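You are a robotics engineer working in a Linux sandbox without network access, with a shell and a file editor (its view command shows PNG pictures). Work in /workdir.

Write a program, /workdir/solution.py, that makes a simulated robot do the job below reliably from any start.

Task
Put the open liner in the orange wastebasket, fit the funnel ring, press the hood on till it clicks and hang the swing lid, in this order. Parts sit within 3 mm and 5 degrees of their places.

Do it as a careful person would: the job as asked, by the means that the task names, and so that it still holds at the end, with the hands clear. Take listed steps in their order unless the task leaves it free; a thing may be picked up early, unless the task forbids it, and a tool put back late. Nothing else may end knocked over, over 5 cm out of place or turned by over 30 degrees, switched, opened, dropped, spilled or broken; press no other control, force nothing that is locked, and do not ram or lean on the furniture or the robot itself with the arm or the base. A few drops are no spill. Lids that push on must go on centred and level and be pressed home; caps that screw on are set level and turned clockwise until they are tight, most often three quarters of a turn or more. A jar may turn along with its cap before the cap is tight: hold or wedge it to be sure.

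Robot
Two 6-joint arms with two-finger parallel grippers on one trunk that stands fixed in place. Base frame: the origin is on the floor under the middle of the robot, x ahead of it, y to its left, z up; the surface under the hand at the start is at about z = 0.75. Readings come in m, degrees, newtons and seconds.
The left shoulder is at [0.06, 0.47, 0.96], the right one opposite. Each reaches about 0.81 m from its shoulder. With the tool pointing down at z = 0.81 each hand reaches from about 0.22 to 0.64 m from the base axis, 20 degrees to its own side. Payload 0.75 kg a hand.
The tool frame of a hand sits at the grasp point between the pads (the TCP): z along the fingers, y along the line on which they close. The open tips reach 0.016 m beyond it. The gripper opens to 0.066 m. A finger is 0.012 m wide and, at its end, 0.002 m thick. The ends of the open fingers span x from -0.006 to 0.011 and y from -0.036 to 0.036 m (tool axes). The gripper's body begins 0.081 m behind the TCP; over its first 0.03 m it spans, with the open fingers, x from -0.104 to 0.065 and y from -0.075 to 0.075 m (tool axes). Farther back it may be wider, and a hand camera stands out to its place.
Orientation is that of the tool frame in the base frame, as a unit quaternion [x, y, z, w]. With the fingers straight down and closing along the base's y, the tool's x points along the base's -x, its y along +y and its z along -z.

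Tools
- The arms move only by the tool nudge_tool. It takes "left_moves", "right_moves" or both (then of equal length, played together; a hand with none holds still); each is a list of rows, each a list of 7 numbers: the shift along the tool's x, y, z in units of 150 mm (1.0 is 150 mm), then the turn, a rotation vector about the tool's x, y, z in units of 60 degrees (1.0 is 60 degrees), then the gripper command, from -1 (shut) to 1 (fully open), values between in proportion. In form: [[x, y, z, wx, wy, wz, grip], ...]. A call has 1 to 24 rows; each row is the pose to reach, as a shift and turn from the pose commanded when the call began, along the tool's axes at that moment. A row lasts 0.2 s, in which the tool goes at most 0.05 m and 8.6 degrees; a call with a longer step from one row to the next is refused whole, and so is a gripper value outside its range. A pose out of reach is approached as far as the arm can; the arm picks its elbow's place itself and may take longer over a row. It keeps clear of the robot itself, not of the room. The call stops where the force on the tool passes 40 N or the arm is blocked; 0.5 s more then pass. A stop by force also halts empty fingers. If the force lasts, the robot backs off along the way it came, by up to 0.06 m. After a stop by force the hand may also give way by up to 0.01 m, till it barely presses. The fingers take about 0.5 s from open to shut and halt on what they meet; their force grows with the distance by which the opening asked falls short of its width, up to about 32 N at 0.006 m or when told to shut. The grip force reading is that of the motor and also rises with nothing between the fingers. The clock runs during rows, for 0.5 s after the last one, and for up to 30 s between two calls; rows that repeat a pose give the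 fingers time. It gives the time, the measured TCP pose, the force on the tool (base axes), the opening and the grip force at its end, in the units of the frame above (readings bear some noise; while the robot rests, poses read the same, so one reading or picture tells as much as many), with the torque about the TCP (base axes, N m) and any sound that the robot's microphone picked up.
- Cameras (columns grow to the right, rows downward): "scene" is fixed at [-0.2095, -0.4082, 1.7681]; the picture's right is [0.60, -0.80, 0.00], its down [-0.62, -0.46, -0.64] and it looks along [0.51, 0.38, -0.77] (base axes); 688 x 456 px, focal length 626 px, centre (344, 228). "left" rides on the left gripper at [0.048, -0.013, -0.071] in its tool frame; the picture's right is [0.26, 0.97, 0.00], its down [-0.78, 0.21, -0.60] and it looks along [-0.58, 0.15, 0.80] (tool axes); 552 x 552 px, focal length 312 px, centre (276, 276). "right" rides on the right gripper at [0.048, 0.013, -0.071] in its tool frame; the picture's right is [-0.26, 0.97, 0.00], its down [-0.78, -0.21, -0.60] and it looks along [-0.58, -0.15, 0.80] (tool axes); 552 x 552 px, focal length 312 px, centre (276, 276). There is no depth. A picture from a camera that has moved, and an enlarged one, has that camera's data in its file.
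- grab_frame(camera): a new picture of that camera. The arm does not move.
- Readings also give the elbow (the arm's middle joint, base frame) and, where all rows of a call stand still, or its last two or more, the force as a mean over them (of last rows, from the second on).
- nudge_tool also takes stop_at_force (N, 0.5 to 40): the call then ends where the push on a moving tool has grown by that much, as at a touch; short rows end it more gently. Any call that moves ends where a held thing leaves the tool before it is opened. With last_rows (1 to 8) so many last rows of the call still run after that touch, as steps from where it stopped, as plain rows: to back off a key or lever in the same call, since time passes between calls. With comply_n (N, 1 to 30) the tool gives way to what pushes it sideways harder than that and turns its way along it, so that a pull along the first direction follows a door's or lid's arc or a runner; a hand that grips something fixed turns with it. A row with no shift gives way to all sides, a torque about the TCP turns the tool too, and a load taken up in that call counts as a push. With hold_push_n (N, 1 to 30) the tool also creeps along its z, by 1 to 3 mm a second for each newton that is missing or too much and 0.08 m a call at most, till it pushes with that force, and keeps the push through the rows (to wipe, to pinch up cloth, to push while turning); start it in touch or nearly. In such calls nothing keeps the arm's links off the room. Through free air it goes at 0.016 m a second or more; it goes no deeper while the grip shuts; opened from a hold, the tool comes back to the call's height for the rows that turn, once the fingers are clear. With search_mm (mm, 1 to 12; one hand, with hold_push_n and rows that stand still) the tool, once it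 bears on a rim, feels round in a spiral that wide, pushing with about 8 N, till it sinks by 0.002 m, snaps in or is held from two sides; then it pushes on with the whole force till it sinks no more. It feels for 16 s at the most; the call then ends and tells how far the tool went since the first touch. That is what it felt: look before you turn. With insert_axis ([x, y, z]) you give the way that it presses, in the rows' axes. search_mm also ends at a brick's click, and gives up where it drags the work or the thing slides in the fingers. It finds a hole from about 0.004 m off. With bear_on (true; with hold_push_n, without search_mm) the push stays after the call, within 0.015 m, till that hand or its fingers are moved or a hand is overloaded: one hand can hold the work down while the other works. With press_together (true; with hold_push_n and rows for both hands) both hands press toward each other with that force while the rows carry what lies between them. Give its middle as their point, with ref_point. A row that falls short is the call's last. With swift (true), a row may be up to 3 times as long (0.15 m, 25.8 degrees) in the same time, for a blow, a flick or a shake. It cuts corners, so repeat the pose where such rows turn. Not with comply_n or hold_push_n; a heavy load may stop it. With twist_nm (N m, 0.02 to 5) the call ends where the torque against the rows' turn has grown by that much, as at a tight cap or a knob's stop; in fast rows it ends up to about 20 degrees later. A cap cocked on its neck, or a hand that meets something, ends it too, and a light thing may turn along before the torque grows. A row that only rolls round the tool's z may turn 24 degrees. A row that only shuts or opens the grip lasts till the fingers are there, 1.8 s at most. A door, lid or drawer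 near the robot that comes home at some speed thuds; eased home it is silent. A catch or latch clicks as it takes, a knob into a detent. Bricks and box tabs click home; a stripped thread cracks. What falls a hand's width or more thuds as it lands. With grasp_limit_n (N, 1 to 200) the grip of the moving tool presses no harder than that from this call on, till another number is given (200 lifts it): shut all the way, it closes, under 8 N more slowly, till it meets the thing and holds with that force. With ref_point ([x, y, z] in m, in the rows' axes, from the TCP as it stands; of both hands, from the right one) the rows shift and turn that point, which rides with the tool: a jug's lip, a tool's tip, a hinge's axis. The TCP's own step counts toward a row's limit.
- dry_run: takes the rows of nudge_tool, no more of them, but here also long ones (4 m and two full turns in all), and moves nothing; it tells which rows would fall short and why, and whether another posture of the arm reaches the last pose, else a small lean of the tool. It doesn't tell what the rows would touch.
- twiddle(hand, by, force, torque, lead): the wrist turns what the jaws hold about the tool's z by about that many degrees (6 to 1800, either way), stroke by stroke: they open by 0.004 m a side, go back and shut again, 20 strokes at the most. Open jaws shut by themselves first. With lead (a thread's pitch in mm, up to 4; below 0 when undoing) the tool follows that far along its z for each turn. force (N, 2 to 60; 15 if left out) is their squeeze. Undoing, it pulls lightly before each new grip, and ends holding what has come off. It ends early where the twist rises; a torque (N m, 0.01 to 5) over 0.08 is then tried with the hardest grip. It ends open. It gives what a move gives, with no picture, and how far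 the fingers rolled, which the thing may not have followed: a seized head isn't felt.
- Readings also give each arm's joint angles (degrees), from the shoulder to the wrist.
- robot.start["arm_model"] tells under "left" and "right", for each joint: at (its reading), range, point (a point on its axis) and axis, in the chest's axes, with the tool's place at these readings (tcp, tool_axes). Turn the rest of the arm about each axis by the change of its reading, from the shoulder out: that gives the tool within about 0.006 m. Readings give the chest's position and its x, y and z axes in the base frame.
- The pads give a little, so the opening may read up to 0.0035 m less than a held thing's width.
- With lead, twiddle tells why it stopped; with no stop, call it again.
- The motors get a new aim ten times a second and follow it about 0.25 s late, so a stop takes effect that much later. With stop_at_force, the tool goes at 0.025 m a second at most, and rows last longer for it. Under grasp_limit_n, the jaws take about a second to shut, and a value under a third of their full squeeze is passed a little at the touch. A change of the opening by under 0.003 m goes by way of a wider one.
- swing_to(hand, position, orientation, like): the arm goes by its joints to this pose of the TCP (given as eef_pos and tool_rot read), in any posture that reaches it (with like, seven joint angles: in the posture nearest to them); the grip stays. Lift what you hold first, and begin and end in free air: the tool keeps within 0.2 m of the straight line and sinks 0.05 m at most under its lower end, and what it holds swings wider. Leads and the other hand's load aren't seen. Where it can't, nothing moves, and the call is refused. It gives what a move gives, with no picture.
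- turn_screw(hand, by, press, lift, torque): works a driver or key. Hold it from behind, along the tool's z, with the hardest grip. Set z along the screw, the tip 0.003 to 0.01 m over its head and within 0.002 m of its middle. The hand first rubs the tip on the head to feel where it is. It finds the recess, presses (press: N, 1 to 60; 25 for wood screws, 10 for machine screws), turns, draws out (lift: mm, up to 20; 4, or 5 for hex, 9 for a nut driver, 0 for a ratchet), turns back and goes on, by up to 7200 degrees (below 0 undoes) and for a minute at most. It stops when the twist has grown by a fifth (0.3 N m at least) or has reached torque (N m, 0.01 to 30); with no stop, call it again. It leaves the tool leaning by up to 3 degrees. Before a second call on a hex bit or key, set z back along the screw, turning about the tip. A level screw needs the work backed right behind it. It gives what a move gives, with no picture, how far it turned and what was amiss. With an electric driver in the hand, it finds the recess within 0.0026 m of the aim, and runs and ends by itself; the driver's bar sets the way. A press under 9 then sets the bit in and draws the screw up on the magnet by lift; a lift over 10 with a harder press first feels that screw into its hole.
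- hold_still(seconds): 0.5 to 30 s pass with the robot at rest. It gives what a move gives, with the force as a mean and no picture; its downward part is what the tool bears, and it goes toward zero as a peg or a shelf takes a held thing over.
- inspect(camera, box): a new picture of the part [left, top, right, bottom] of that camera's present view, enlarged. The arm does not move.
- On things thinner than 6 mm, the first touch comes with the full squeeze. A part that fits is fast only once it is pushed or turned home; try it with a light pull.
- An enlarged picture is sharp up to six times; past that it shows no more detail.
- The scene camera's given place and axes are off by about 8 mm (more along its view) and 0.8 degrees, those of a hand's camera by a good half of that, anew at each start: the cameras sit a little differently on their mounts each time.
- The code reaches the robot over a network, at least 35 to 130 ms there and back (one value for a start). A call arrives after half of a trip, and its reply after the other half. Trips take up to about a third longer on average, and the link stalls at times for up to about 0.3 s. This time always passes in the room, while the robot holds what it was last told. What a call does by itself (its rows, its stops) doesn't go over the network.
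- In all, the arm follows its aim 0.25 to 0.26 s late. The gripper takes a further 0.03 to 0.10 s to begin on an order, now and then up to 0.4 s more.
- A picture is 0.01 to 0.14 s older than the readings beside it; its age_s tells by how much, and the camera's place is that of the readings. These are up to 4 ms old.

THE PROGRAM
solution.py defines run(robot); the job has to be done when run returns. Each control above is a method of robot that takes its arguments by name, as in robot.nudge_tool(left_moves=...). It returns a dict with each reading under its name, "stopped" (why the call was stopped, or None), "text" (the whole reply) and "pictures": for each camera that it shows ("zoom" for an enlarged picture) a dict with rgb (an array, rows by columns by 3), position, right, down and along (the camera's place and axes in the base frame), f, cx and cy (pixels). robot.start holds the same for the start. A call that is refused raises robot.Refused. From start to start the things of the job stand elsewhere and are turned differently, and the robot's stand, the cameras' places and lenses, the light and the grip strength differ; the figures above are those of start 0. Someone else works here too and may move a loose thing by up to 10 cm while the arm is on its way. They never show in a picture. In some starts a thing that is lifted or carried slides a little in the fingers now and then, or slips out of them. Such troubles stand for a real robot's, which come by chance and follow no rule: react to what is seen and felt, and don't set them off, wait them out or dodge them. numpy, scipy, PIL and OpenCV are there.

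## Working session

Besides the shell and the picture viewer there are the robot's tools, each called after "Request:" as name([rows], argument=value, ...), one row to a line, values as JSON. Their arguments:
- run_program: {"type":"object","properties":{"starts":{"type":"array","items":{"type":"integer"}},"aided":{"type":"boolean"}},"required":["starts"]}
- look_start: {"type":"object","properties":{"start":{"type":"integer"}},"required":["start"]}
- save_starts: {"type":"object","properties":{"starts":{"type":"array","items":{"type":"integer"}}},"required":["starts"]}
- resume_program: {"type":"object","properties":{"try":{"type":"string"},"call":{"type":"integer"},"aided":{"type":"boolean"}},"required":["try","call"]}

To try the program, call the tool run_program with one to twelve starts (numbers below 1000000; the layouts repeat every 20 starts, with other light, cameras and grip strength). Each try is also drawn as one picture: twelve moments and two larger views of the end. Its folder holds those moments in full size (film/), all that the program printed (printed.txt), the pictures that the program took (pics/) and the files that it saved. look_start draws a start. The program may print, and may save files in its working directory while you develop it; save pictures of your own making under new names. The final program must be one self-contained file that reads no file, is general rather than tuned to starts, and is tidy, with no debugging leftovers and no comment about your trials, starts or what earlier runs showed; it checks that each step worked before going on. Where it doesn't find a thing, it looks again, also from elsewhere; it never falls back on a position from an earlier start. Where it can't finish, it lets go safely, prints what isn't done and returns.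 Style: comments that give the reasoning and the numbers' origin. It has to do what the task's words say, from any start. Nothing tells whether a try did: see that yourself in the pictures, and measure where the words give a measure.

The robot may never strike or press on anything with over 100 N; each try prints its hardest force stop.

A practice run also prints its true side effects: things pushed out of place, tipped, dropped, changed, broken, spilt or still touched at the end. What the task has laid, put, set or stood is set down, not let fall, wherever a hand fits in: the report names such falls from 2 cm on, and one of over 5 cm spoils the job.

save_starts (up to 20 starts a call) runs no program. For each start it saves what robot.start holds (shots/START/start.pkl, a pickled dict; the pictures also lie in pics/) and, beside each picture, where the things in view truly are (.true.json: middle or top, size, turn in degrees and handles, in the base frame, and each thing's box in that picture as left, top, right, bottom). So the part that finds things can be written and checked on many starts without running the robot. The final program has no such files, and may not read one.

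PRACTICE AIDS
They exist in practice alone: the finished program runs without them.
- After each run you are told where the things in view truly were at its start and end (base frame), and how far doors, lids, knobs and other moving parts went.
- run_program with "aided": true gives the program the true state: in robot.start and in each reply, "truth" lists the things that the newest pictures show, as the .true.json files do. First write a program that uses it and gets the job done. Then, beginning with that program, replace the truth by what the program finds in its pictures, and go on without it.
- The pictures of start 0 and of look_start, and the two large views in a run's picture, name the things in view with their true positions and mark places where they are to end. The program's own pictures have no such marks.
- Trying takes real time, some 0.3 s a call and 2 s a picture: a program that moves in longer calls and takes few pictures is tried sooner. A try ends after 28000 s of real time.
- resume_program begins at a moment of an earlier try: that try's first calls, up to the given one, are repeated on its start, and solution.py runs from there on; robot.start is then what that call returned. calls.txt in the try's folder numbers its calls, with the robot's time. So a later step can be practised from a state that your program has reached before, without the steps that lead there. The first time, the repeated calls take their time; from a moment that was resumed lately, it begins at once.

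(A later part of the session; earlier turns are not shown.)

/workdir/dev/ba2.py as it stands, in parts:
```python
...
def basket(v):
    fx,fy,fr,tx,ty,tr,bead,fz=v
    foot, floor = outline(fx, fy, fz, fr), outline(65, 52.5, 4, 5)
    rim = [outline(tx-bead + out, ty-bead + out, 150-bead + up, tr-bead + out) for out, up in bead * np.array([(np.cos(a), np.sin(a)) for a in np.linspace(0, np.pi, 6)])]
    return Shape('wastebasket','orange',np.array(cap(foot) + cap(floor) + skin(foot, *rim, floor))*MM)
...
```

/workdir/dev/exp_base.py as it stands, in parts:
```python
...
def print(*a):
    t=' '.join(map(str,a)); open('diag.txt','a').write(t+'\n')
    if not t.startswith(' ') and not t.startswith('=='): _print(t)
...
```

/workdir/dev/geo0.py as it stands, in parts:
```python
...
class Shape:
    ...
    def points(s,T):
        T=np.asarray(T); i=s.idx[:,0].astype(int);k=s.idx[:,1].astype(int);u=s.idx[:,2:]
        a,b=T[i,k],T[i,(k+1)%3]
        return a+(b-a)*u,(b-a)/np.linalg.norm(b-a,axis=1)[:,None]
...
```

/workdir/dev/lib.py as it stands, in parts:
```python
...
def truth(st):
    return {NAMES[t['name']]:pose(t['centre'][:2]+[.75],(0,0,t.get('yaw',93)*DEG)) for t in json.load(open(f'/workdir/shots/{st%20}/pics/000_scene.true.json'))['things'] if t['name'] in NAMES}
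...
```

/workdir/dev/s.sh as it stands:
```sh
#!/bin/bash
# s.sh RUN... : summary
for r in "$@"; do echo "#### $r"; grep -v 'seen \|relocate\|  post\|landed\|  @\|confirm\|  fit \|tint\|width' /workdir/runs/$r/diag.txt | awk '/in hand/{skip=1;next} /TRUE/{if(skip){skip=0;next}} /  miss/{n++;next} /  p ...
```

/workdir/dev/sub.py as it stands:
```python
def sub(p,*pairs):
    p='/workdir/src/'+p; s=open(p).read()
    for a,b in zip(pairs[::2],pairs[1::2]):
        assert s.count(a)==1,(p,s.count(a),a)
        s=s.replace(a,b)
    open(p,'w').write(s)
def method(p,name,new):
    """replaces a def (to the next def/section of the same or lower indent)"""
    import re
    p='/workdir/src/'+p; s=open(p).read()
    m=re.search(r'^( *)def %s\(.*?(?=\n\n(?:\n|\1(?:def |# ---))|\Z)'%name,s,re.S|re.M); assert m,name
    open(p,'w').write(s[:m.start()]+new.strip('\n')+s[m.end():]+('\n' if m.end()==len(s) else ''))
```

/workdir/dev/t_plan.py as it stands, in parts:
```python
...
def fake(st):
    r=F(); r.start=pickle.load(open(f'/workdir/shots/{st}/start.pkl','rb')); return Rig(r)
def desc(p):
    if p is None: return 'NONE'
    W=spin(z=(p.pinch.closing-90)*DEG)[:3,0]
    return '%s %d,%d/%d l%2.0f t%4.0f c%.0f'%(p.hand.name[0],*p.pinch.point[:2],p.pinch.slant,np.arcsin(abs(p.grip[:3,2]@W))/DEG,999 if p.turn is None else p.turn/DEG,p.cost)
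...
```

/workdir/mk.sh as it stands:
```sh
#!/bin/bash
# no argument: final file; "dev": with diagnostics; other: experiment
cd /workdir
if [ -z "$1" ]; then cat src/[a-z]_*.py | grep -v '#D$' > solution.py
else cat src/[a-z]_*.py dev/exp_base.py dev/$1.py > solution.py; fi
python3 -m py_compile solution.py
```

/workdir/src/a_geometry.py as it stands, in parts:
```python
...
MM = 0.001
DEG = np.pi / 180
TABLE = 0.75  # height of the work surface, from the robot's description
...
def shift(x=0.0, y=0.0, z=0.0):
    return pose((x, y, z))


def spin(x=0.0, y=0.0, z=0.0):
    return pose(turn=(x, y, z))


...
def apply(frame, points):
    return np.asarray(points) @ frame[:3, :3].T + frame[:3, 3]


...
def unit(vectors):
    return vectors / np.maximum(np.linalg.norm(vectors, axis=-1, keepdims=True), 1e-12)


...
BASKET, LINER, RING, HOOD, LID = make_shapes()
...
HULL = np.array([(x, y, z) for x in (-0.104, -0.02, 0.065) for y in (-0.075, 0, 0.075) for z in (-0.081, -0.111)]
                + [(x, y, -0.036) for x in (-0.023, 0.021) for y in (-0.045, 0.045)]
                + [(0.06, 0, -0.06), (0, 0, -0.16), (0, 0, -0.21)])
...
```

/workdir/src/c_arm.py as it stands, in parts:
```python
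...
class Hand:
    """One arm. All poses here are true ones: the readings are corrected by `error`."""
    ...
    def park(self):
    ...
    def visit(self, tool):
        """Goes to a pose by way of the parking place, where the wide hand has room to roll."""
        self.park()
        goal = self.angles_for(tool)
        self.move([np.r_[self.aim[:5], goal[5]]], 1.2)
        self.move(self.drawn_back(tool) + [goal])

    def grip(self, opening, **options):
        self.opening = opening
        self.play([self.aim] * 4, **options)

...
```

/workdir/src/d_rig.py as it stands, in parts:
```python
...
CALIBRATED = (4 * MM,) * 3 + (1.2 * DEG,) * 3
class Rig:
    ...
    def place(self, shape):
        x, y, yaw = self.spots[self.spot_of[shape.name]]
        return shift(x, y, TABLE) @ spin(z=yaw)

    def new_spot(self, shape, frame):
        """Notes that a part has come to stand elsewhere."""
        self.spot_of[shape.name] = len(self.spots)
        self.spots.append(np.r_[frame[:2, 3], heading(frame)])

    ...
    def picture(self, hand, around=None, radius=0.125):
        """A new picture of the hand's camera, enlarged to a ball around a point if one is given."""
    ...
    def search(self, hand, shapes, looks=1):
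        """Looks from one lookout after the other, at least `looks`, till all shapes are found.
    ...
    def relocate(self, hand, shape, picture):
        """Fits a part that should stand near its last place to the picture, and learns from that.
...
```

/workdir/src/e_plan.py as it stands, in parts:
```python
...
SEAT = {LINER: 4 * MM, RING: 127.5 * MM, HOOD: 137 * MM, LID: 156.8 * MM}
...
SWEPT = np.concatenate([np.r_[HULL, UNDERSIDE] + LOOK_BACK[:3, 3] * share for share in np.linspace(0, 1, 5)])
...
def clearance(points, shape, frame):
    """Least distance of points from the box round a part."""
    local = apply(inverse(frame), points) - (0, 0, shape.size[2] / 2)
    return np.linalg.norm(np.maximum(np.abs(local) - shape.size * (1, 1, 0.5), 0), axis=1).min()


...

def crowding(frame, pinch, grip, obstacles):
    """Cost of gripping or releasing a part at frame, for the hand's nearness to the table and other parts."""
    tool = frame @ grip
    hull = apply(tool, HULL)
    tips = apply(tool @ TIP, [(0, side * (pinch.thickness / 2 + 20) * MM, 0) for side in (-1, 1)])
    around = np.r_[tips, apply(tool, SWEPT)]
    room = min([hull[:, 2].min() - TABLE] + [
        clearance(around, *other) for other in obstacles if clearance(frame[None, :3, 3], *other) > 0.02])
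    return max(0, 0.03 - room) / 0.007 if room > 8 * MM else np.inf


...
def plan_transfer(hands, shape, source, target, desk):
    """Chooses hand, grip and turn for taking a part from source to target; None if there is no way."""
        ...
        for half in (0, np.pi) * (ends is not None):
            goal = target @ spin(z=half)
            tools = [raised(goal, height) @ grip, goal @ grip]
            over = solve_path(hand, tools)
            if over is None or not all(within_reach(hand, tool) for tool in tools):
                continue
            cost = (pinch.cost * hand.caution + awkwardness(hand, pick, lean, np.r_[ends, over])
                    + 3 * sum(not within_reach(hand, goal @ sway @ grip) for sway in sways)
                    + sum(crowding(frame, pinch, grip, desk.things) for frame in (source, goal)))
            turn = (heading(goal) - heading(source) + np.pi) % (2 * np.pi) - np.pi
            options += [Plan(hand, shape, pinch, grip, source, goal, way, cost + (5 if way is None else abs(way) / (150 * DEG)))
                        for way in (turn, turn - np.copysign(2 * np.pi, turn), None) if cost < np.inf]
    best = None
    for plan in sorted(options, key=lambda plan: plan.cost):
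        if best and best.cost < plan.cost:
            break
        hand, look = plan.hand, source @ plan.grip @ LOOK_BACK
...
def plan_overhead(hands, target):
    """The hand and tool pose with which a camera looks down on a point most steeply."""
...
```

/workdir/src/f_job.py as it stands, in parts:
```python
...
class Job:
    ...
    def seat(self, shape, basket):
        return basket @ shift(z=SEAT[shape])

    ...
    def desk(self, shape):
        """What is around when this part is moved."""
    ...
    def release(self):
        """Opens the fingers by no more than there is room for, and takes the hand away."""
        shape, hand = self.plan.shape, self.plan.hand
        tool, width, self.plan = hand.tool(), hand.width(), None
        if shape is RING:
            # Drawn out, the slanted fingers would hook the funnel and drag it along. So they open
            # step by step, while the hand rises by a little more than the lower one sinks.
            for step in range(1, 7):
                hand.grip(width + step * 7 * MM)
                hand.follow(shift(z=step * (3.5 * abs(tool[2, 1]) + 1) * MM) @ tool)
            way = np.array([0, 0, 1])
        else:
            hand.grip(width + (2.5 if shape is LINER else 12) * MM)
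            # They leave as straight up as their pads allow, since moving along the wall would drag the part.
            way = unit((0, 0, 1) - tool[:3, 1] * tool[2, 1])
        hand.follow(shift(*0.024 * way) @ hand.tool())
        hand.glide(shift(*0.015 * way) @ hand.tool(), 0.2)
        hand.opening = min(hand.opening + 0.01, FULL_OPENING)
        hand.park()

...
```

View /workdir/v/see.png

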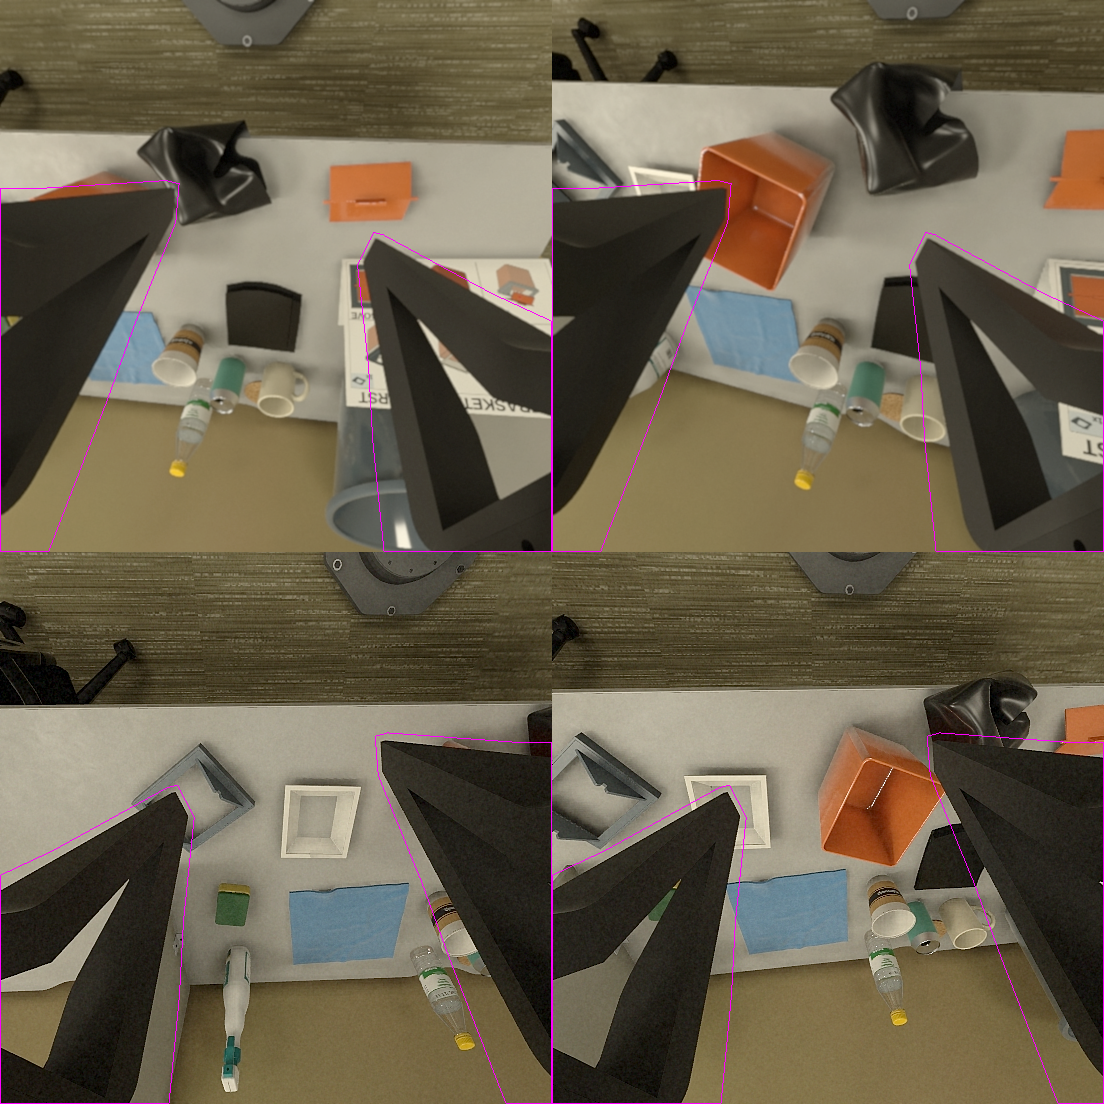

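```bash
cd /workdir/dev && cat sub.py && cat > ed.py <<'E'
from sub import *
sub('e_plan.py',
'''def crowding(frame, pinch, grip, obstacles):
    """Cost of gripping or releasing a part at frame, for the hand's nearness to the table and other parts."""
''','''def hanging(shape, grip):
    """Points of a held part that jut out beyond where it stands: the liner's foot swings out under the fingers."""
    outward = grip[:3, 1] * np.sign(grip[:3, 1] @ grip[:3, 3])
    return shape.points[::12] + 0.035 * outward if shape is LINER else np.zeros((0, 3))


def crowding(frame, pinch, grip, obstacles, load):
    """Cost of gripping or releasing a part at frame, for the nearness of hand and load to the table and other parts."""
''',
'around = np.r_[tips, apply(tool, SWEPT)]','around = np.r_[tips, apply(tool, SWEPT), apply(frame, load)]',
'''                    + sum(crowding(frame, pinch, grip, desk.things) for frame in (source, goal)))''',
'''                    + crowding(source, pinch, grip, desk.things, np.zeros((0, 3)))
                    + crowding(goal, pinch, grip, desk.things, hanging(shape, grip)))''')
sub('f_job.py','hand.grip(width + (2.5 if shape is LINER else 12) * MM)','hand.grip(width + (2.5 if shape is LINER and self.loose is not None else 12) * MM)')
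E
python3 ed.py && time python3 t_route.py 3 15 12 7 18 4 5
```

```text
def sub(p,*pairs):
    p='/workdir/src/'+p; s=open(p).read()
    for a,b in zip(pairs[::2],pairs[1::2]):
        assert s.count(a)==1,(p,s.count(a),a)
        s=s.replace(a,b)
    open(p,'w').write(s)
def method(p,name,new):
    """replaces a def (to the next def/section of the same or lower indent)"""
    import re
    p='/workdir/src/'+p; s=open(p).read()
    m=re.search(r'^( *)def %s\(.*?(?=\n\n(?:\n|\1(?:def |# ---))|\Z)'%name,s,re.S|re.M); assert m,name
    open(p,'w').write(s[:m.start()]+new.strip('\n')+s[m.end():]+('\n' if m.end()==len(s) else ''))
 3 iner l -22,46/0 l48 t  66 c31 |  lid l 0,0/0 l24 t -95 c7 + r 0,0/0 l48 t -21 c10 9s
15 iner l -46,46/0 l 0 t  87 c1 + r 60,27/0 l16 t -14 c8 |  lid l 0,0/0 l56 t -98 c16 15s
12 iner l 46,46/0 l 0 t   7 c0 + r -43,46/0 l 8 t -89 c5 | ring r 20,52/30 l 8 t -13 c16 24s
 7 iner l 33,46/0 l32 t  -1 c13 | ring r 20,52/30 l 0 t 122 c13 + r 60,0/40 l 0 t  12 c2 | hood r 61,0/0 l 0 t  72 c0 !div14 23s
18 iner l -28,46/0 l40 t  72 c23 |  lid l 0,0/0 l48 t 999 c13 6s
 4 iner l 60,-19/0 l32 t -95 c19 | ring r 62,20/35 l16 t 999 c14 |  lid l 0,0/0 l 0 t  86 c1 + l 0,0/0 l40 t  -2 c7 12s
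 5 iner l 28,46/0 l40 t 999 c22 | ring r 60,20/40 l24 t  12 c25 15s
real	0m55.407s
user	1m42.321s
sys	0m0.612s
```

```bash
cd /workdir/dev && cat t_plan.py | head -30; cat > t_x.py <<'E'
from t_plan import *
Hand.park=lambda s:None
st=3
rig=fake(st); T=truth(st)
job=Job.__new__(Job); job.rig=rig; job.stack=BASKET; [rig.new_spot(*e) for e in T.items()]; job.fitted={}
desk=job.desk(LINER); seat=T[BASKET]@shift(z=SEAT[LINER]); shape=LINER; hands=rig.hands
for h in hands: print(desc(plan_transfer([h],LINER,T[LINER],seat,desk)))
for (x, y), yaw, aside in itertools.product(desk.spots, np.arange(0, 180, 20) * DEG, (0.03,0, -0.04)):
    halt = shift(x, y + aside * np.sign(y - seat[1, 3]), TABLE) @ spin(z=yaw)
    halt[0, 3] += min(0, desk.front - apply(halt, shape.points)[:, 0].min())
    c=min(clearance(apply(halt, shape.points), *other) for other in desk.things)
    if c<.02: continue
    second = plan_transfer(hands, shape, halt, seat, desk)
    print(halt[:2,3].round(3),round(yaw/DEG),'%.0f'%(c/MM),desc(plan_transfer(hands, shape, T[LINER], halt, desk)),desc(second))
E
python3 t_x.py
```

```text
from lib import *
import time
class F: pass
def fake(st):
    r=F(); r.start=pickle.load(open(f'/workdir/shots/{st}/start.pkl','rb')); return Rig(r)
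def desc(p):
    if p is None: return 'NONE'
    W=spin(z=(p.pinch.closing-90)*DEG)[:3,0]
    return '%s %d,%d/%d l%2.0f t%4.0f c%.0f'%(p.hand.name[0],*p.pinch.point[:2],p.pinch.slant,np.arcsin(abs(p.grip[:3,2]@W))/DEG,999 if p.turn is None else p.turn/DEG,p.cost)
if __name__=='__main__':
  for st in range(20):
    rig=fake(st); T=truth(st); out=[]; t=time.time()
    for k,sh in enumerate((LINER,RING,HOOD,LID)):
        obst=[(o,T[o]) for o in (BASKET,)+(LINER,RING,HOOD,LID)[k+1:]]
        out.append('%-28s'%desc(plan_transfer(rig.hands,sh,T[sh],T[BASKET]@shift(z=SEAT[sh]),obst)))
    print('%2d'%st,*out,'%.1fs'%(time.time()-t))
l -22,46/0 l48 t  66 c31
NONE
[0.436 0.085] 0 50 l 37,46/0 l24 t  87 c14 r 60,19/0 l32 t -21 c21
[0.448 0.085] 20 40 l 60,23/0 l24 t -73 c12 r 33,46/0 l32 t -41 c16
[0.451 0.085] 40 23 l 60,27/0 l16 t -53 c8 l -22,46/0 l48 t -61 c23
[0.445 0.085] 60 27 l 46,46/0 l 0 t -33 c4 NONE
[0.432 0.085] 80 34 l 46,46/0 l 0 t -13 c4 l -22,46/0 l48 t  79 c34
[0.432 0.085] 100 36 l 46,46/0 l 0 t   7 c4 r 60,-15/0 l40 t 999 c26
[0.445 0.085] 120 22 l 60,33/0 l 0 t  27 c5 l -22,46/0 l48 t 999 c27
[0.451 0.085] 140 32 l 60,33/0 l 0 t  47 c5 r 60,15/0 l40 t  19 c26
[0.448 0.085] 160 48 l 40,46/0 l16 t  67 c9 l -22,46/0 l48 t  -1 c22
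```

```bash
cd /workdir/dev && cat > ed.py <<'E'
from sub import *
method('f_job.py','survey','''
    def survey(self):
        """Looks for the basket and all parts, from enough places to calibrate both arms as well."""
        rig = self.rig
        for hand, shapes in ((rig.left, [BASKET, LINER, LID]), (rig.right, [BASKET, RING, HOOD])):
            rig.search(hand, shapes, looks=3)
        # Only a thing that both hands have seen ties their errors together, so each takes a close look at the basket.
        for hand in rig.hands * (BASKET.name in rig.spot_of):
            with contextlib.suppress(Trouble):
                hand.visit(plan_overhead([hand], apply(rig.place(BASKET), (0, 0, 0.14)))[1])
                rig.relocate(hand, BASKET, rig.picture(hand))
            hand.park()
        rig.leeway = (3 * CALIBRATED[0], 3 * CALIBRATED[5])
''')
E
python3 ed.py && cat > t_x.py <<'E'
from t_plan import *
for st in range(20):
    rig=fake(st); T=truth(st); o=[]
    for h in rig.hands:
        try:
            t=plan_overhead([h],apply(T[BASKET],(0,0,.14)))[1]; e=(t@h.mount)[:3,3]; d=e-apply(T[BASKET],(0,0,.14))
            P=apply(t,np.r_[HULL,[(0,-.036,.016),(0,.036,.016)]])
            o.append('%s el %.0f d %.2f low %.3f'%(h.name,np.arcsin(unit(d)[2])/DEG,np.linalg.norm(d),P[:,2].min()))
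        except Trouble: o.append('none')
    print(st,o)
E
python3 t_x.py
```

```text
0 ['left el 85 d 0.28 low 1.067', 'right el 85 d 0.28 low 1.063']
1 ['left el 85 d 0.28 low 1.068', 'right el 85 d 0.28 low 1.060']
2 ['left el 85 d 0.28 low 1.065', 'right el 85 d 0.28 low 1.054']
3 ['left el 75 d 0.28 low 1.051', 'right el 85 d 0.28 low 1.068']
4 ['left el 85 d 0.22 low 1.009', 'right el 85 d 0.28 low 1.067']
5 ['left el 80 d 0.28 low 1.055', 'right el 85 d 0.28 low 1.065']
6 ['left el 80 d 0.22 low 1.005', 'right el 75 d 0.28 low 1.062']
7 ['left el 85 d 0.22 low 1.009', 'right el 85 d 0.28 low 1.060']
8 ['left el 85 d 0.28 low 1.068', 'right el 85 d 0.28 low 1.067']
9 ['left el 85 d 0.28 low 1.061', 'right el 85 d 0.28 low 1.067']
10 ['left el 85 d 0.28 low 1.064', 'right el 85 d 0.28 low 1.074']
11 ['left el 85 d 0.28 low 1.067', 'right el 85 d 0.28 low 1.060']
12 ['left el 85 d 0.28 low 1.066', 'right el 85 d 0.28 low 1.063']
13 ['left el 80 d 0.28 low 1.064', 'right el 85 d 0.28 low 1.063']
14 ['left el 85 d 0.28 low 1.061', 'right el 85 d 0.28 low 1.059']
15 ['left el 80 d 0.28 low 1.072', 'right el 85 d 0.28 low 1.061']
16 ['left el 85 d 0.28 low 1.062', 'right el 85 d 0.28 low 1.063']
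17 ['left el 85 d 0.28 low 1.065', 'right el 80 d 0.28 low 1.056']
18 ['left el 80 d 0.28 low 1.065', 'right el 85 d 0.28 low 1.065']
19 ['left el 85 d 0.28 low 1.070', 'right el 85 d 0.28 low 1.062']
```

```bash
cd /workdir && ./mk.sh dev
```

```text
(no output)
```

Request:
run_program(starts=[183,203,160,161,162,159], aided=true)

```text
start 183: the program ran to its end; ended at 965 s after 463 calls; force stops 0; side effects: none; picture: runs/040_start183/film.png
truly, at the start (base frame, m): open liner middle [0.47, 0.055, 0.808]; funnel ring middle [0.545, -0.323, 0.762], turned -2.0 degrees; swing lid middle [0.426, 0.306, 0.772], turned 95.0 degrees; basket hood middle [0.504, -0.537, 0.778], turned -53.0 degrees; orange wastebasket middle [0.484, -0.098, 0.825], turned 159.0 degrees; sponge middle [0.75, -0.49, 0.766]; spare bin bag middle [0.712, 0.126, 0.757]
truly, at the end (base frame, m): open liner middle [0.485, -0.091, 0.812]; funnel ring middle [0.484, -0.093, 0.89], turned -18.0 degrees; swing lid middle [0.426, 0.306, 0.772], turned 95.0 degrees; basket hood middle [0.483, -0.093, 0.916], turned -18.0 degrees
Trouble: neither hand can take the swing lid to its seat.
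Trouble: neither hand can take the swing lid to its seat.
Trouble: neither hand can take the swing lid to its seat.
Trouble: neither hand can take the swing lid to its seat.
Trouble: neither hand can take the swing lid to its seat.
Trouble: neither hand can take the swing lid to its seat.
Trouble: neither hand can take the swing lid to its seat.
Trouble: neither hand can take the swing lid to its seat.
Giving up: the swing lid is not in place after 8 tries.
Not done: swing lid
cpu 158

start 203: the program ran to its end; ended at 916 s after 450 calls; force stops 0; side effects: none; picture: runs/040_start203/film.png
truly, at the start (base frame, m): open liner middle [0.47, 0.055, 0.808]; funnel ring middle [0.545, -0.323, 0.762], turned -2.0 degrees; swing lid middle [0.426, 0.306, 0.772], turned 95.0 degrees; basket hood middle [0.504, -0.537, 0.778], turned -53.0 degrees; orange wastebasket middle [0.484, -0.098, 0.825], turned 159.0 degrees; spare bin bag middle [0.712, 0.126, 0.757]
truly, at the end (base frame, m): open liner middle [0.485, -0.096, 0.812]; funnel ring middle [0.484, -0.097, 0.89], turned -22.0 degrees; swing lid middle [0.483, -0.097, 0.931], turned 158.0 degrees; basket hood middle [0.484, -0.097, 0.916], turned -22.0 degrees
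Trouble: the hood is not where it was.
Done.
cpu 105

start 160: the program ran to its end; ended at 702 s after 348 calls; force stops 0; side effects: none; picture: runs/040_start160/film.png
truly, at the start (base frame, m): open liner middle [0.32, 0.205, 0.808]; desk bin top [0.395, 0.02, 0.754], turned -90.0 degrees; funnel ring middle [0.328, -0.165, 0.762], turned 64.0 degrees; swing lid middle [0.278, 0.473, 0.772], turned -10.0 degrees; basket hood middle [0.351, -0.373, 0.778], turned -87.0 degrees; orange wastebasket middle [0.395, 0.02, 0.825], turned -90.0 degrees; paper cup middle [0.62, 0.12, 0.806], turned -90.0 degrees; spare bin bag middle [0.562, 0.276, 0.757]; sponge middle [0.6, -0.34, 0.766]; cleaning cloth middle [0.7, -0.082, 0.753], its own corners [[0.562, 0.038, 0.753], [0.58, -0.218, 0.753], [0.837, -0.202, 0.754], [0.821, 0.056, 0.755]], 100% lying open; empty can middle [0.71, 0.21, 0.807], turned -90.0 degrees
truly, at the end (base frame, m): open liner middle [0.392, 0.022, 0.812]; funnel ring middle [0.393, 0.021, 0.89], turned -88.0 degrees; swing lid middle [0.394, 0.022, 0.931], turned -88.0 degrees; basket hood middle [0.393, 0.021, 0.916], turned 92.0 degrees; basket leaflet middle [0.466, 0.596, 0.857], turned -87.0 degrees
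truly, parts that move: spray bottle trigger turns from 0 (shut) to 20 (open) degrees: -0 at the start, -0 to -0 on the way, -0 at the end
Done.
cpu 74

start 161: the program ran to its end; ended at 990 s after 471 calls; force stops 0; side effects: none; picture: runs/040_start161/film.png
truly, at the start (base frame, m): open liner middle [0.37, 0.205, 0.808]; desk bin top [0.398, 0.026, 0.754], turned 124.0 degrees; funnel ring middle [0.388, -0.171, 0.762], turned -1.0 degrees; swing lid middle [0.344, 0.348, 0.772], turned -95.0 degrees; basket hood middle [0.466, -0.352, 0.778], turned 171.0 degrees; orange wastebasket middle [0.398, 0.026, 0.825], turned 124.0 degrees
truly, at the end (base frame, m): open liner middle [0.399, 0.03, 0.812]; funnel ring middle [0.399, 0.028, 0.89], turned -54.0 degrees; swing lid middle [0.398, 0.03, 0.931], turned -54.0 degrees; basket hood middle [0.399, 0.028, 0.916], turned -54.0 degrees; basket leaflet middle [0.519, 0.595, 0.857], turned -82.0 degrees
truly, parts that move: spray bottle trigger turns from 0 (shut) to 20 (open) degrees: -0 at the start, -0 to -0 on the way, -0 at the end
Trouble: a move ended early (stopped in row 7 (left hand): the held thing left the tool; the commanded pose is now the measured one).
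Done.
cpu 97

start 162: the program ran to its end; ended at 815 s after 384 calls; force stops 0; side effects: none; picture: runs/040_start162/film.png
truly, at the start (base frame, m): open liner middle [0.37, 0.155, 0.808]; funnel ring middle [0.405, -0.25, 0.762], turned -119.0 degrees; swing lid middle [0.414, 0.287, 0.772], turned -8.0 degrees; basket hood middle [0.413, -0.466, 0.778], turned 66.0 degrees; orange wastebasket middle [0.445, -0.03, 0.825], turned -90.0 degrees
truly, at the end (base frame, m): open liner middle [0.442, -0.03, 0.812]; funnel ring middle [0.443, -0.03, 0.89], turned -88.0 degrees; swing lid middle [0.443, -0.029, 0.931], turned 91.0 degrees; basket hood middle [0.444, -0.03, 0.916], turned 91.0 degrees; basket leaflet middle [0.524, 0.526, 0.857], turned -88.0 degrees
truly, parts that move: spray bottle trigger turns from 0 (shut) to 20 (open) degrees: -0 at the start, -0 to -0 on the way, -0 at the end
Done.
cpu 102

start 159: the program ran to its end; ended at 673 s after 339 calls; force stops 0; side effects: none; picture: runs/040_start159/film.png
truly, at the start (base frame, m): open liner middle [0.32, 0.105, 0.808]; desk bin top [0.344, -0.057, 0.754], turned -104.0 degrees; funnel ring middle [0.337, -0.281, 0.762], turned -39.0 degrees; swing lid middle [0.27, 0.293, 0.772], turned 110.0 degrees; basket hood middle [0.328, -0.543, 0.778], turned 121.0 degrees; orange wastebasket middle [0.344, -0.057, 0.825], turned -104.0 degrees; sponge middle [0.6, -0.44, 0.766]; spray bottle trigger middle [0.763, -0.44, 0.975], turned to -0.0 degrees (shut 0.0, open 20.0); paper cup middle [0.62, 0.02, 0.806], turned -90.0 degrees; spare bin bag middle [0.562, 0.176, 0.757]
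truly, at the end (base frame, m): open liner middle [0.343, -0.057, 0.812]; funnel ring middle [0.343, -0.057, 0.89], turned -105.0 degrees; swing lid middle [0.343, -0.059, 0.931], turned -105.0 degrees; basket hood middle [0.343, -0.058, 0.916], turned -105.0 degrees; basket leaflet middle [0.466, 0.501, 0.857], turned -79.0 degrees
truly, parts that move: spray bottle trigger turns from 0 (shut) to 20 (open) degrees: -0 at the start, -0 to -0 on the way, -0 at the end
Done.
cpu 89
```

```bash
cd /workdir; dev/s.sh 040_start183 040_start203 040_start161; grep -B3 -A12 "left the tool" runs/040_start161/diag.txt | cut -c1-200 | head -60
```

```text
#### 040_start183
== liner ['l -22,46/0 l48 t 65 c31'] 73.6
(3 looks) sits [2.1 -3.7 -0.0 | 0.0 -0.0 -0.9]
 TRUE liner [ 2.4 -3.4 -13. ] yaw tilt 0 0.886
== nudge right 0 4.3 [5.8 0.9 -53.8 | 7.0 8.0 0.5] 209.5
 gauge 0.036 0.0
 TRUE liner [ 2. -2.4 -13. ] yaw tilt 0 0.887
 sits [2.2 -3.1 -0.0 | -0.0 -0.0 -0.6]
 TRUE liner [ 2.4 -3.4 -13. ] yaw tilt 0 0.886
== nudge right 1 2.4 [4.2 0.9 -41.8 | 7.0 16.0 1.0] 275.9
 gauge 0.036 0.1
 TRUE liner [ 1.4 -3.7 -13. ] yaw tilt 0 0.887
 sits [2.0 -2.9 0.0 | -0.0 -0.1 -0.5]
 TRUE liner [ 2.4 -3.4 -13. ] yaw tilt 0 0.886
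== nudge right 0 3.0 [3.9 0.9 -53.8 | 7.0 8.0 0.5] 329.8
 gauge 0.036 0.1
 TRUE liner [ 3.5 -0.8 -13. ] yaw tilt 0 0.887
 sits [2.6 -1.1 -0.0 | -0.0 -0.1 0.4]
 TRUE liner [ 2.6 -1.2 -13. ] yaw tilt 0 0.886
== nudge right 1 2.7 [-2.2 0.9 -41.8 | 6.9 24.0 1.5] 395.8
 gauge 0.036 0.0
 TRUE liner [ -0.6 -1.3 -13. ] yaw tilt 0 0.886
 sits [-0.0 -1.3 -0.0 | -0.0 -0.0 0.7]
 TRUE liner [ -0.6 -1.3 -13. ] yaw tilt 0 0.886
== funnel ring ['r 62,0/35 l 8 t -18 c5'] 450.6
(2 looks) went in [2.3 -0.5 1.7 | -0.0 -0.2 -0.1] highest 1.9 [3.5, 5.1, 2.1]
 sits [-2.9 -0.8 0.5 | 0.2 0.1 -0.1]
 TRUE funnel ring [-2.9 -0.9 65. ] yaw 0.0 tilt 0 0 
== nudge right 1 2.9 [-0.6 -33.0 -11.0 | 0.0 24.0 0.0] 578.8
 TRUE funnel ring [ 0.3 -1. 65. ] yaw 0.0 tilt 0 0 
 sits [0.2 -0.6 -0.3 | 0.2 0.2 -0.1]
 TRUE funnel ring [ 0.3 -1. 65. ] yaw 0.0 tilt 0 0 
== hood ['r 61,0/0 l 8 t 35 c0'] 629.7
(2 looks) went in [-5.4 -0.4 10.4 | -0.2 -0.5 -0.5] highest 11.3 [4.1, 4.4, 9.9]
(2 looks) went in [-0.8 0.9 -1.0 | 0.4 0.2 0.3] highest -0.3 [-1.1, -0.8, -1.1]
 sits [1.1 -0.3 2.7 | -0.1 0.4 0.6]
 TRUE hood [ 0. 0. 92.] yaw 0.0 tilt 0 0 
 press [0.0 -57.0 18.0 | -9.0 34.4 -88.2] [0.0 57.0 18.0 | -16.1 15.5 91.1]
 push 0.75 [4.4, -5.1, 8.4] [1.0, -0.5, 7.2] [ 1.7 -2.3 6. ] [2.9 0.6 4.6]
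 !! 404 nudge_tool snap None
 push 1.0 [-3.8, 3.9, 5.5] [-2.1, -1.3, 8.0] [ 1.4 -2.2 5.7] [2.4 0.8 3.6]
== swing lid [] 816.0
Trouble: neither hand can take the swing lid to its seat.
== swing lid [] 842.4
Trouble: neither hand can take the swing lid to its seat.
== swing lid [] 863.7
Trouble: neither hand can take the swing lid to its seat.
== swing lid [] 883.9
Trouble: neither hand can take the swing lid to its seat.
== swing lid [] 904.6
Trouble: neither hand can take the swing lid to its seat.
== swing lid [] 923.9
Trouble: neither hand can take the swing lid to its seat.
== swing lid [] 943.8
Trouble: neither hand can take the swing lid to its seat.
== swing lid [] 964.8
Trouble: neither hand can take the swing lid to its seat.
Giving up: the swing lid is not in place after 8 tries.
Not done: swing lid
cpu 158
#### 040_start203
== liner ['l -22,46/0 l48 t 65 c32'] 74.8
(3 looks) sits [-0.4 -5.2 -0.0 | -0.0 -0.0 -0.0]
 TRUE liner [ -1. -5.7 -13. ] yaw tilt 0 0.886
== nudge right 0 5.3 [0.2 0.9 -53.8 | 7.0 8.0 0.5] 197.2
 gauge 0.036 0.2
 TRUE liner [ 0.1 -3.2 -13. ] yaw tilt 0 0.886
 sits [0.2 -3.0 -0.0 | -0.0 -0.0 0.5]
 TRUE liner [ 0.1 -3.2 -13. ] yaw tilt 0 0.886
== nudge right 0 3.3 [-4.0 0.9 -53.8 | 7.0 8.0 0.5] 263.0
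 gauge 0.036 0.1
 TRUE liner [ 0.4 -0.9 -13. ] yaw tilt 0 0.887
 sits [0.6 -1.9 -0.0 | -0.0 -0.0 0.6]
 TRUE liner [ 0.7 -1.9 -13. ] yaw tilt 0 0.886
== nudge right 0 2.2 [-8.2 0.9 -53.8 | 7.0 8.0 0.5] 328.8
 gauge 0.036 0.0
 TRUE liner [ 0.9 0.4 -12. ] yaw tilt 0 0.887
 sits [0.9 -0.3 -0.0 | -0.0 -0.0 0.5]
 TRUE liner [ 0.4 -0.9 -13. ] yaw tilt 0 0.886
== funnel ring ['r 62,0/35 l 8 t -19 c5'] 394.5
(2 looks) went in [2.0 -2.7 2.7 | -0.4 0.7 -0.4] highest 4.0 [-2.8, -6.5, 0.7]
 sits [-2.6 1.7 0.4 | 0.4 0.2 0.1]
 TRUE funnel ring [-2.9 2.1 65. ] yaw 0.0 tilt 0 0 
== nudge right 1 2.6 [1.1 -33.0 -11.0 | 0.0 16.0 0.0] 522.1
 TRUE funnel ring [ 0.6 1.3 65. ] yaw -1.0 tilt 0 0 
 sits [0.3 1.7 0.0 | 0.4 0.3 -0.0]
 TRUE funnel ring [ 0.6 1.3 65. ] yaw -1.0 tilt 0 0 
== hood ['r 61,0/0 l 8 t 31 c0'] 570.7
Trouble: the hood is not where it was.
== hood ['r 61,0/0 l 8 t 29 c0'] 634.2
(2 looks) went in [-0.9 2.0 -1.7 | -0.2 0.3 -0.0] highest -1.1 [5.3, 5.3, 0.2]
 sits [1.2 1.0 2.9 | -0.3 0.3 -0.2]
 TRUE hood [ 0. 0. 92.] yaw 0.0 tilt 0 0 
 press [30.0 -57.0 18.0 | -9.7 34.0 -85.7] [-30.0 57.0 18.0 | -16.2 15.4 91.9]
 push 0.75 [-3.3, 4.2, 6.5] [-0.4, 0.9, 6.9] [ 1.6 -2.2 7.5] [1.1 0.9 4.6]
 !! 385 nudge_tool snap None
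 push 1.0 [-4.3, 4.7, 7.0] [-1.9, -1.2, 7.0] [ 1.3 -2.1 6.7] [1.1 1.1 3.6]
== swing lid ['l 0,0/0 l56 t 999 c22'] 793.1
(2 looks) went in [0.1 -0.4 2.9 | -0.1 -0.1 0.3] highest 3.1 [1.2, -4.8, 0.1]
 sits [0.9 0.4 0.8 | 0.4 0.4 -0.6]
 TRUE swing lid [ 0.9 0.4 106. ] yaw 0.0 tilt 0 0 
Done.
cpu 105
#### 040_start161
== liner ['l 60,33/0 l 0 t 31 c3'] 76.7
(2 looks) sits [3.1 -2.3 0.0 | -0.0 0.0 0.5]
 TRUE liner [ 3.3 -2.2 -13. ] yaw tilt 0 0.886
== nudge right 1 3.4 [-2.3 0.9 -41.8 | 7.0 16.0 1.0] 192.6
 gauge 0.036 0.1
 TRUE liner [ 2.8 -3.1 -13. ] yaw tilt 0 0.886
 sits [2.5 -2.3 0.0 | -0.0 -0.0 0.6]
 TRUE liner [ 2.8 -3.1 -13. ] yaw tilt 0 0.886
== nudge right 0 2.6 [-6.1 0.9 -53.8 | 7.0 -0.0 -0.0] 261.4
 gauge 0.036 0.0
 TRUE liner [ 3.3 -2.2 -13. ] yaw tilt 0 0.887
 sits [2.5 -2.0 0.0 | -0.1 -0.0 0.4]
 TRUE liner [ 3.3 -2.2 -13. ] yaw tilt 0 0.886
== nudge right 1 2.6 [-2.1 0.9 -41.8 | 7.0 16.0 1.0] 326.4
 gauge 0.036 0.2
 TRUE liner [ -0. -3.6 -13. ] yaw tilt 0 0.887
 sits [0.4 -3.0 0.0 | -0.1 -0.0 -0.3]
 TRUE liner [ 0.8 -4.2 -13. ] yaw tilt 0 0.886
== nudge right 0 3.1 [2.8 0.9 -53.8 | 7.0 -0.0 0.0] 390.8
 gauge 0.036 0.0
 TRUE liner [ 2.2 -0.3 -13. ] yaw tilt 0 0.887
 sits [1.5 -0.8 0.0 | -0.1 -0.0 0.4]
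 TRUE liner [ 1.7 -1.1 -13. ] yaw tilt 0 0.886
== funnel ring ['r 62,0/35 l24 t -54 c11'] 452.6
(2 looks) went in [-0.9 -0.3 1.5 | 0.1 -1.1 0.3] highest 3.0 [0.5, 2.1, -0.3]
 sits [3.0 -0.4 0.6 | -0.3 0.3 0.1]
 TRUE funnel ring [ 3. -0.8 65. ] yaw 0.0 tilt 0 0 
== nudge left 3 3.2 [0.6 -33.0 -11.0 | -25.1 0.0 178.2] 591.5
 TRUE funnel ring [-0.6 -0.8 65. ] yaw 0.0 tilt 0 0 
 sits [-0.0 -0.1 0.2 | -0.4 0.3 -0.1]
 TRUE funnel ring [-0.6 -0.8 65. ] yaw 0.0 tilt 0 0 
== hood ['r 61,0/0 l24 t 133 c2'] 644.1
(2 looks) went in [-3.1 2.1 -1.5 | -0.3 0.6 -1.0] highest -0.3 [-2.3, -2.3, -2.9]
 sits [1.1 -0.2 3.4 | 0.4 0.4 -1.5]
 TRUE hood [ 0. 0. 92.] yaw 0.0 tilt 0 0 
 press [55.0 -57.0 18.0 | 9.3 19.1 67.4] [-55.0 57.0 18.0 | -24.6 8.7 139.4]
 push 0.75 [0.8, -0.1, 8.8] [-2.3, -1.6, 6.1] [ 2.3 -2.6 6.7] [1.6 0.7 3.9]
 !! 375 nudge_tool snap None
 push 1.0 [0.0, -1.0, 10.5] [-2.7, -2.4, 6.6] [ 2.1 -2.4 5.6] [1.3 0.8 2.9]
== swing lid ['l 0,0/0 l16 t 39 c1'] 808.8
 !! 399 nudge_tool thud stopped in row 7 (left hand): the held thing left the tool; the commanded pose is now the measured one
Trouble: a move ended early (stopped in row 7 (left hand): the held thing left the tool; the commanded pose is now the measured one).
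 resync [-1.73413269 1.21968313 0.01873056 1.14480112 0.04892003 -1.51939934]
== swing lid ['l 0,0/0 l16 t 39 c1'] 880.8
(2 looks) went in [1.0 -0.5 0.4 | -0.4 -0.3 0.4] highest 1.0 [-0.6, 1.5, -1.1]
 sits [2.3 -0.2 1.1 | -0.0 -0.5 0.5]
 TRUE swing lid [ 2.2 -0.4 106. ] yaw 0.0 tilt 0 0 
Done.
cpu 97
  confirm 0.95/111 [-0.6 -0.7 -0.5 | -0.1 0.0 0.1]
  landed [-0.0 -1.0 -0.5 | 0.1 -0.0 0.2]
  width 0.0048 32.8
  !! 399 nudge_tool thud stopped in row 7 (left hand): the held thing left the tool; the commanded pose is now the measured one
Trouble: a move ended early (stopped in row 7 (left hand): the held thing left the tool; the commanded pose is now the measured one).
  @ 399 take_stock
  seen left swing lid 13 [0.0 0.0 0.1 | -0.1 -0.1 -0.0]
  resync [-1.73413269  1.21968313  0.01873056  1.14480112  0.04892003 -1.51939934]
  seen left wastebasket 12 [1.8 0.7 5.4 | 0.3 0.5 0.0]
== swing lid ['l 0,0/0 l16 t  39 c1'] 880.8
  relocate 0.73/594 [-3.2 1.6 -0.0 | -0.0 -0.0 0.1]
  relocate 0.74/594 [-3.0 1.7 -0.0 | -0.0 -0.0 0.2]
  relocate 0.74/594 [-3.5 1.6 -0.0 | -0.0 -0.0 0.1]
  relocate 0.73/594 [-3.2 1.7 -0.0 | -0.0 -0.0 0.1]
  relocate 0.73/594 [-3.3 1.5 -0.0 | -0.0 -0.0 0.1]
  seen right wastebasket 12 [-1.2 -0.1 0.7 | -0.2 -0.2 0.1]
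  post [-129.  292.  384.]
```

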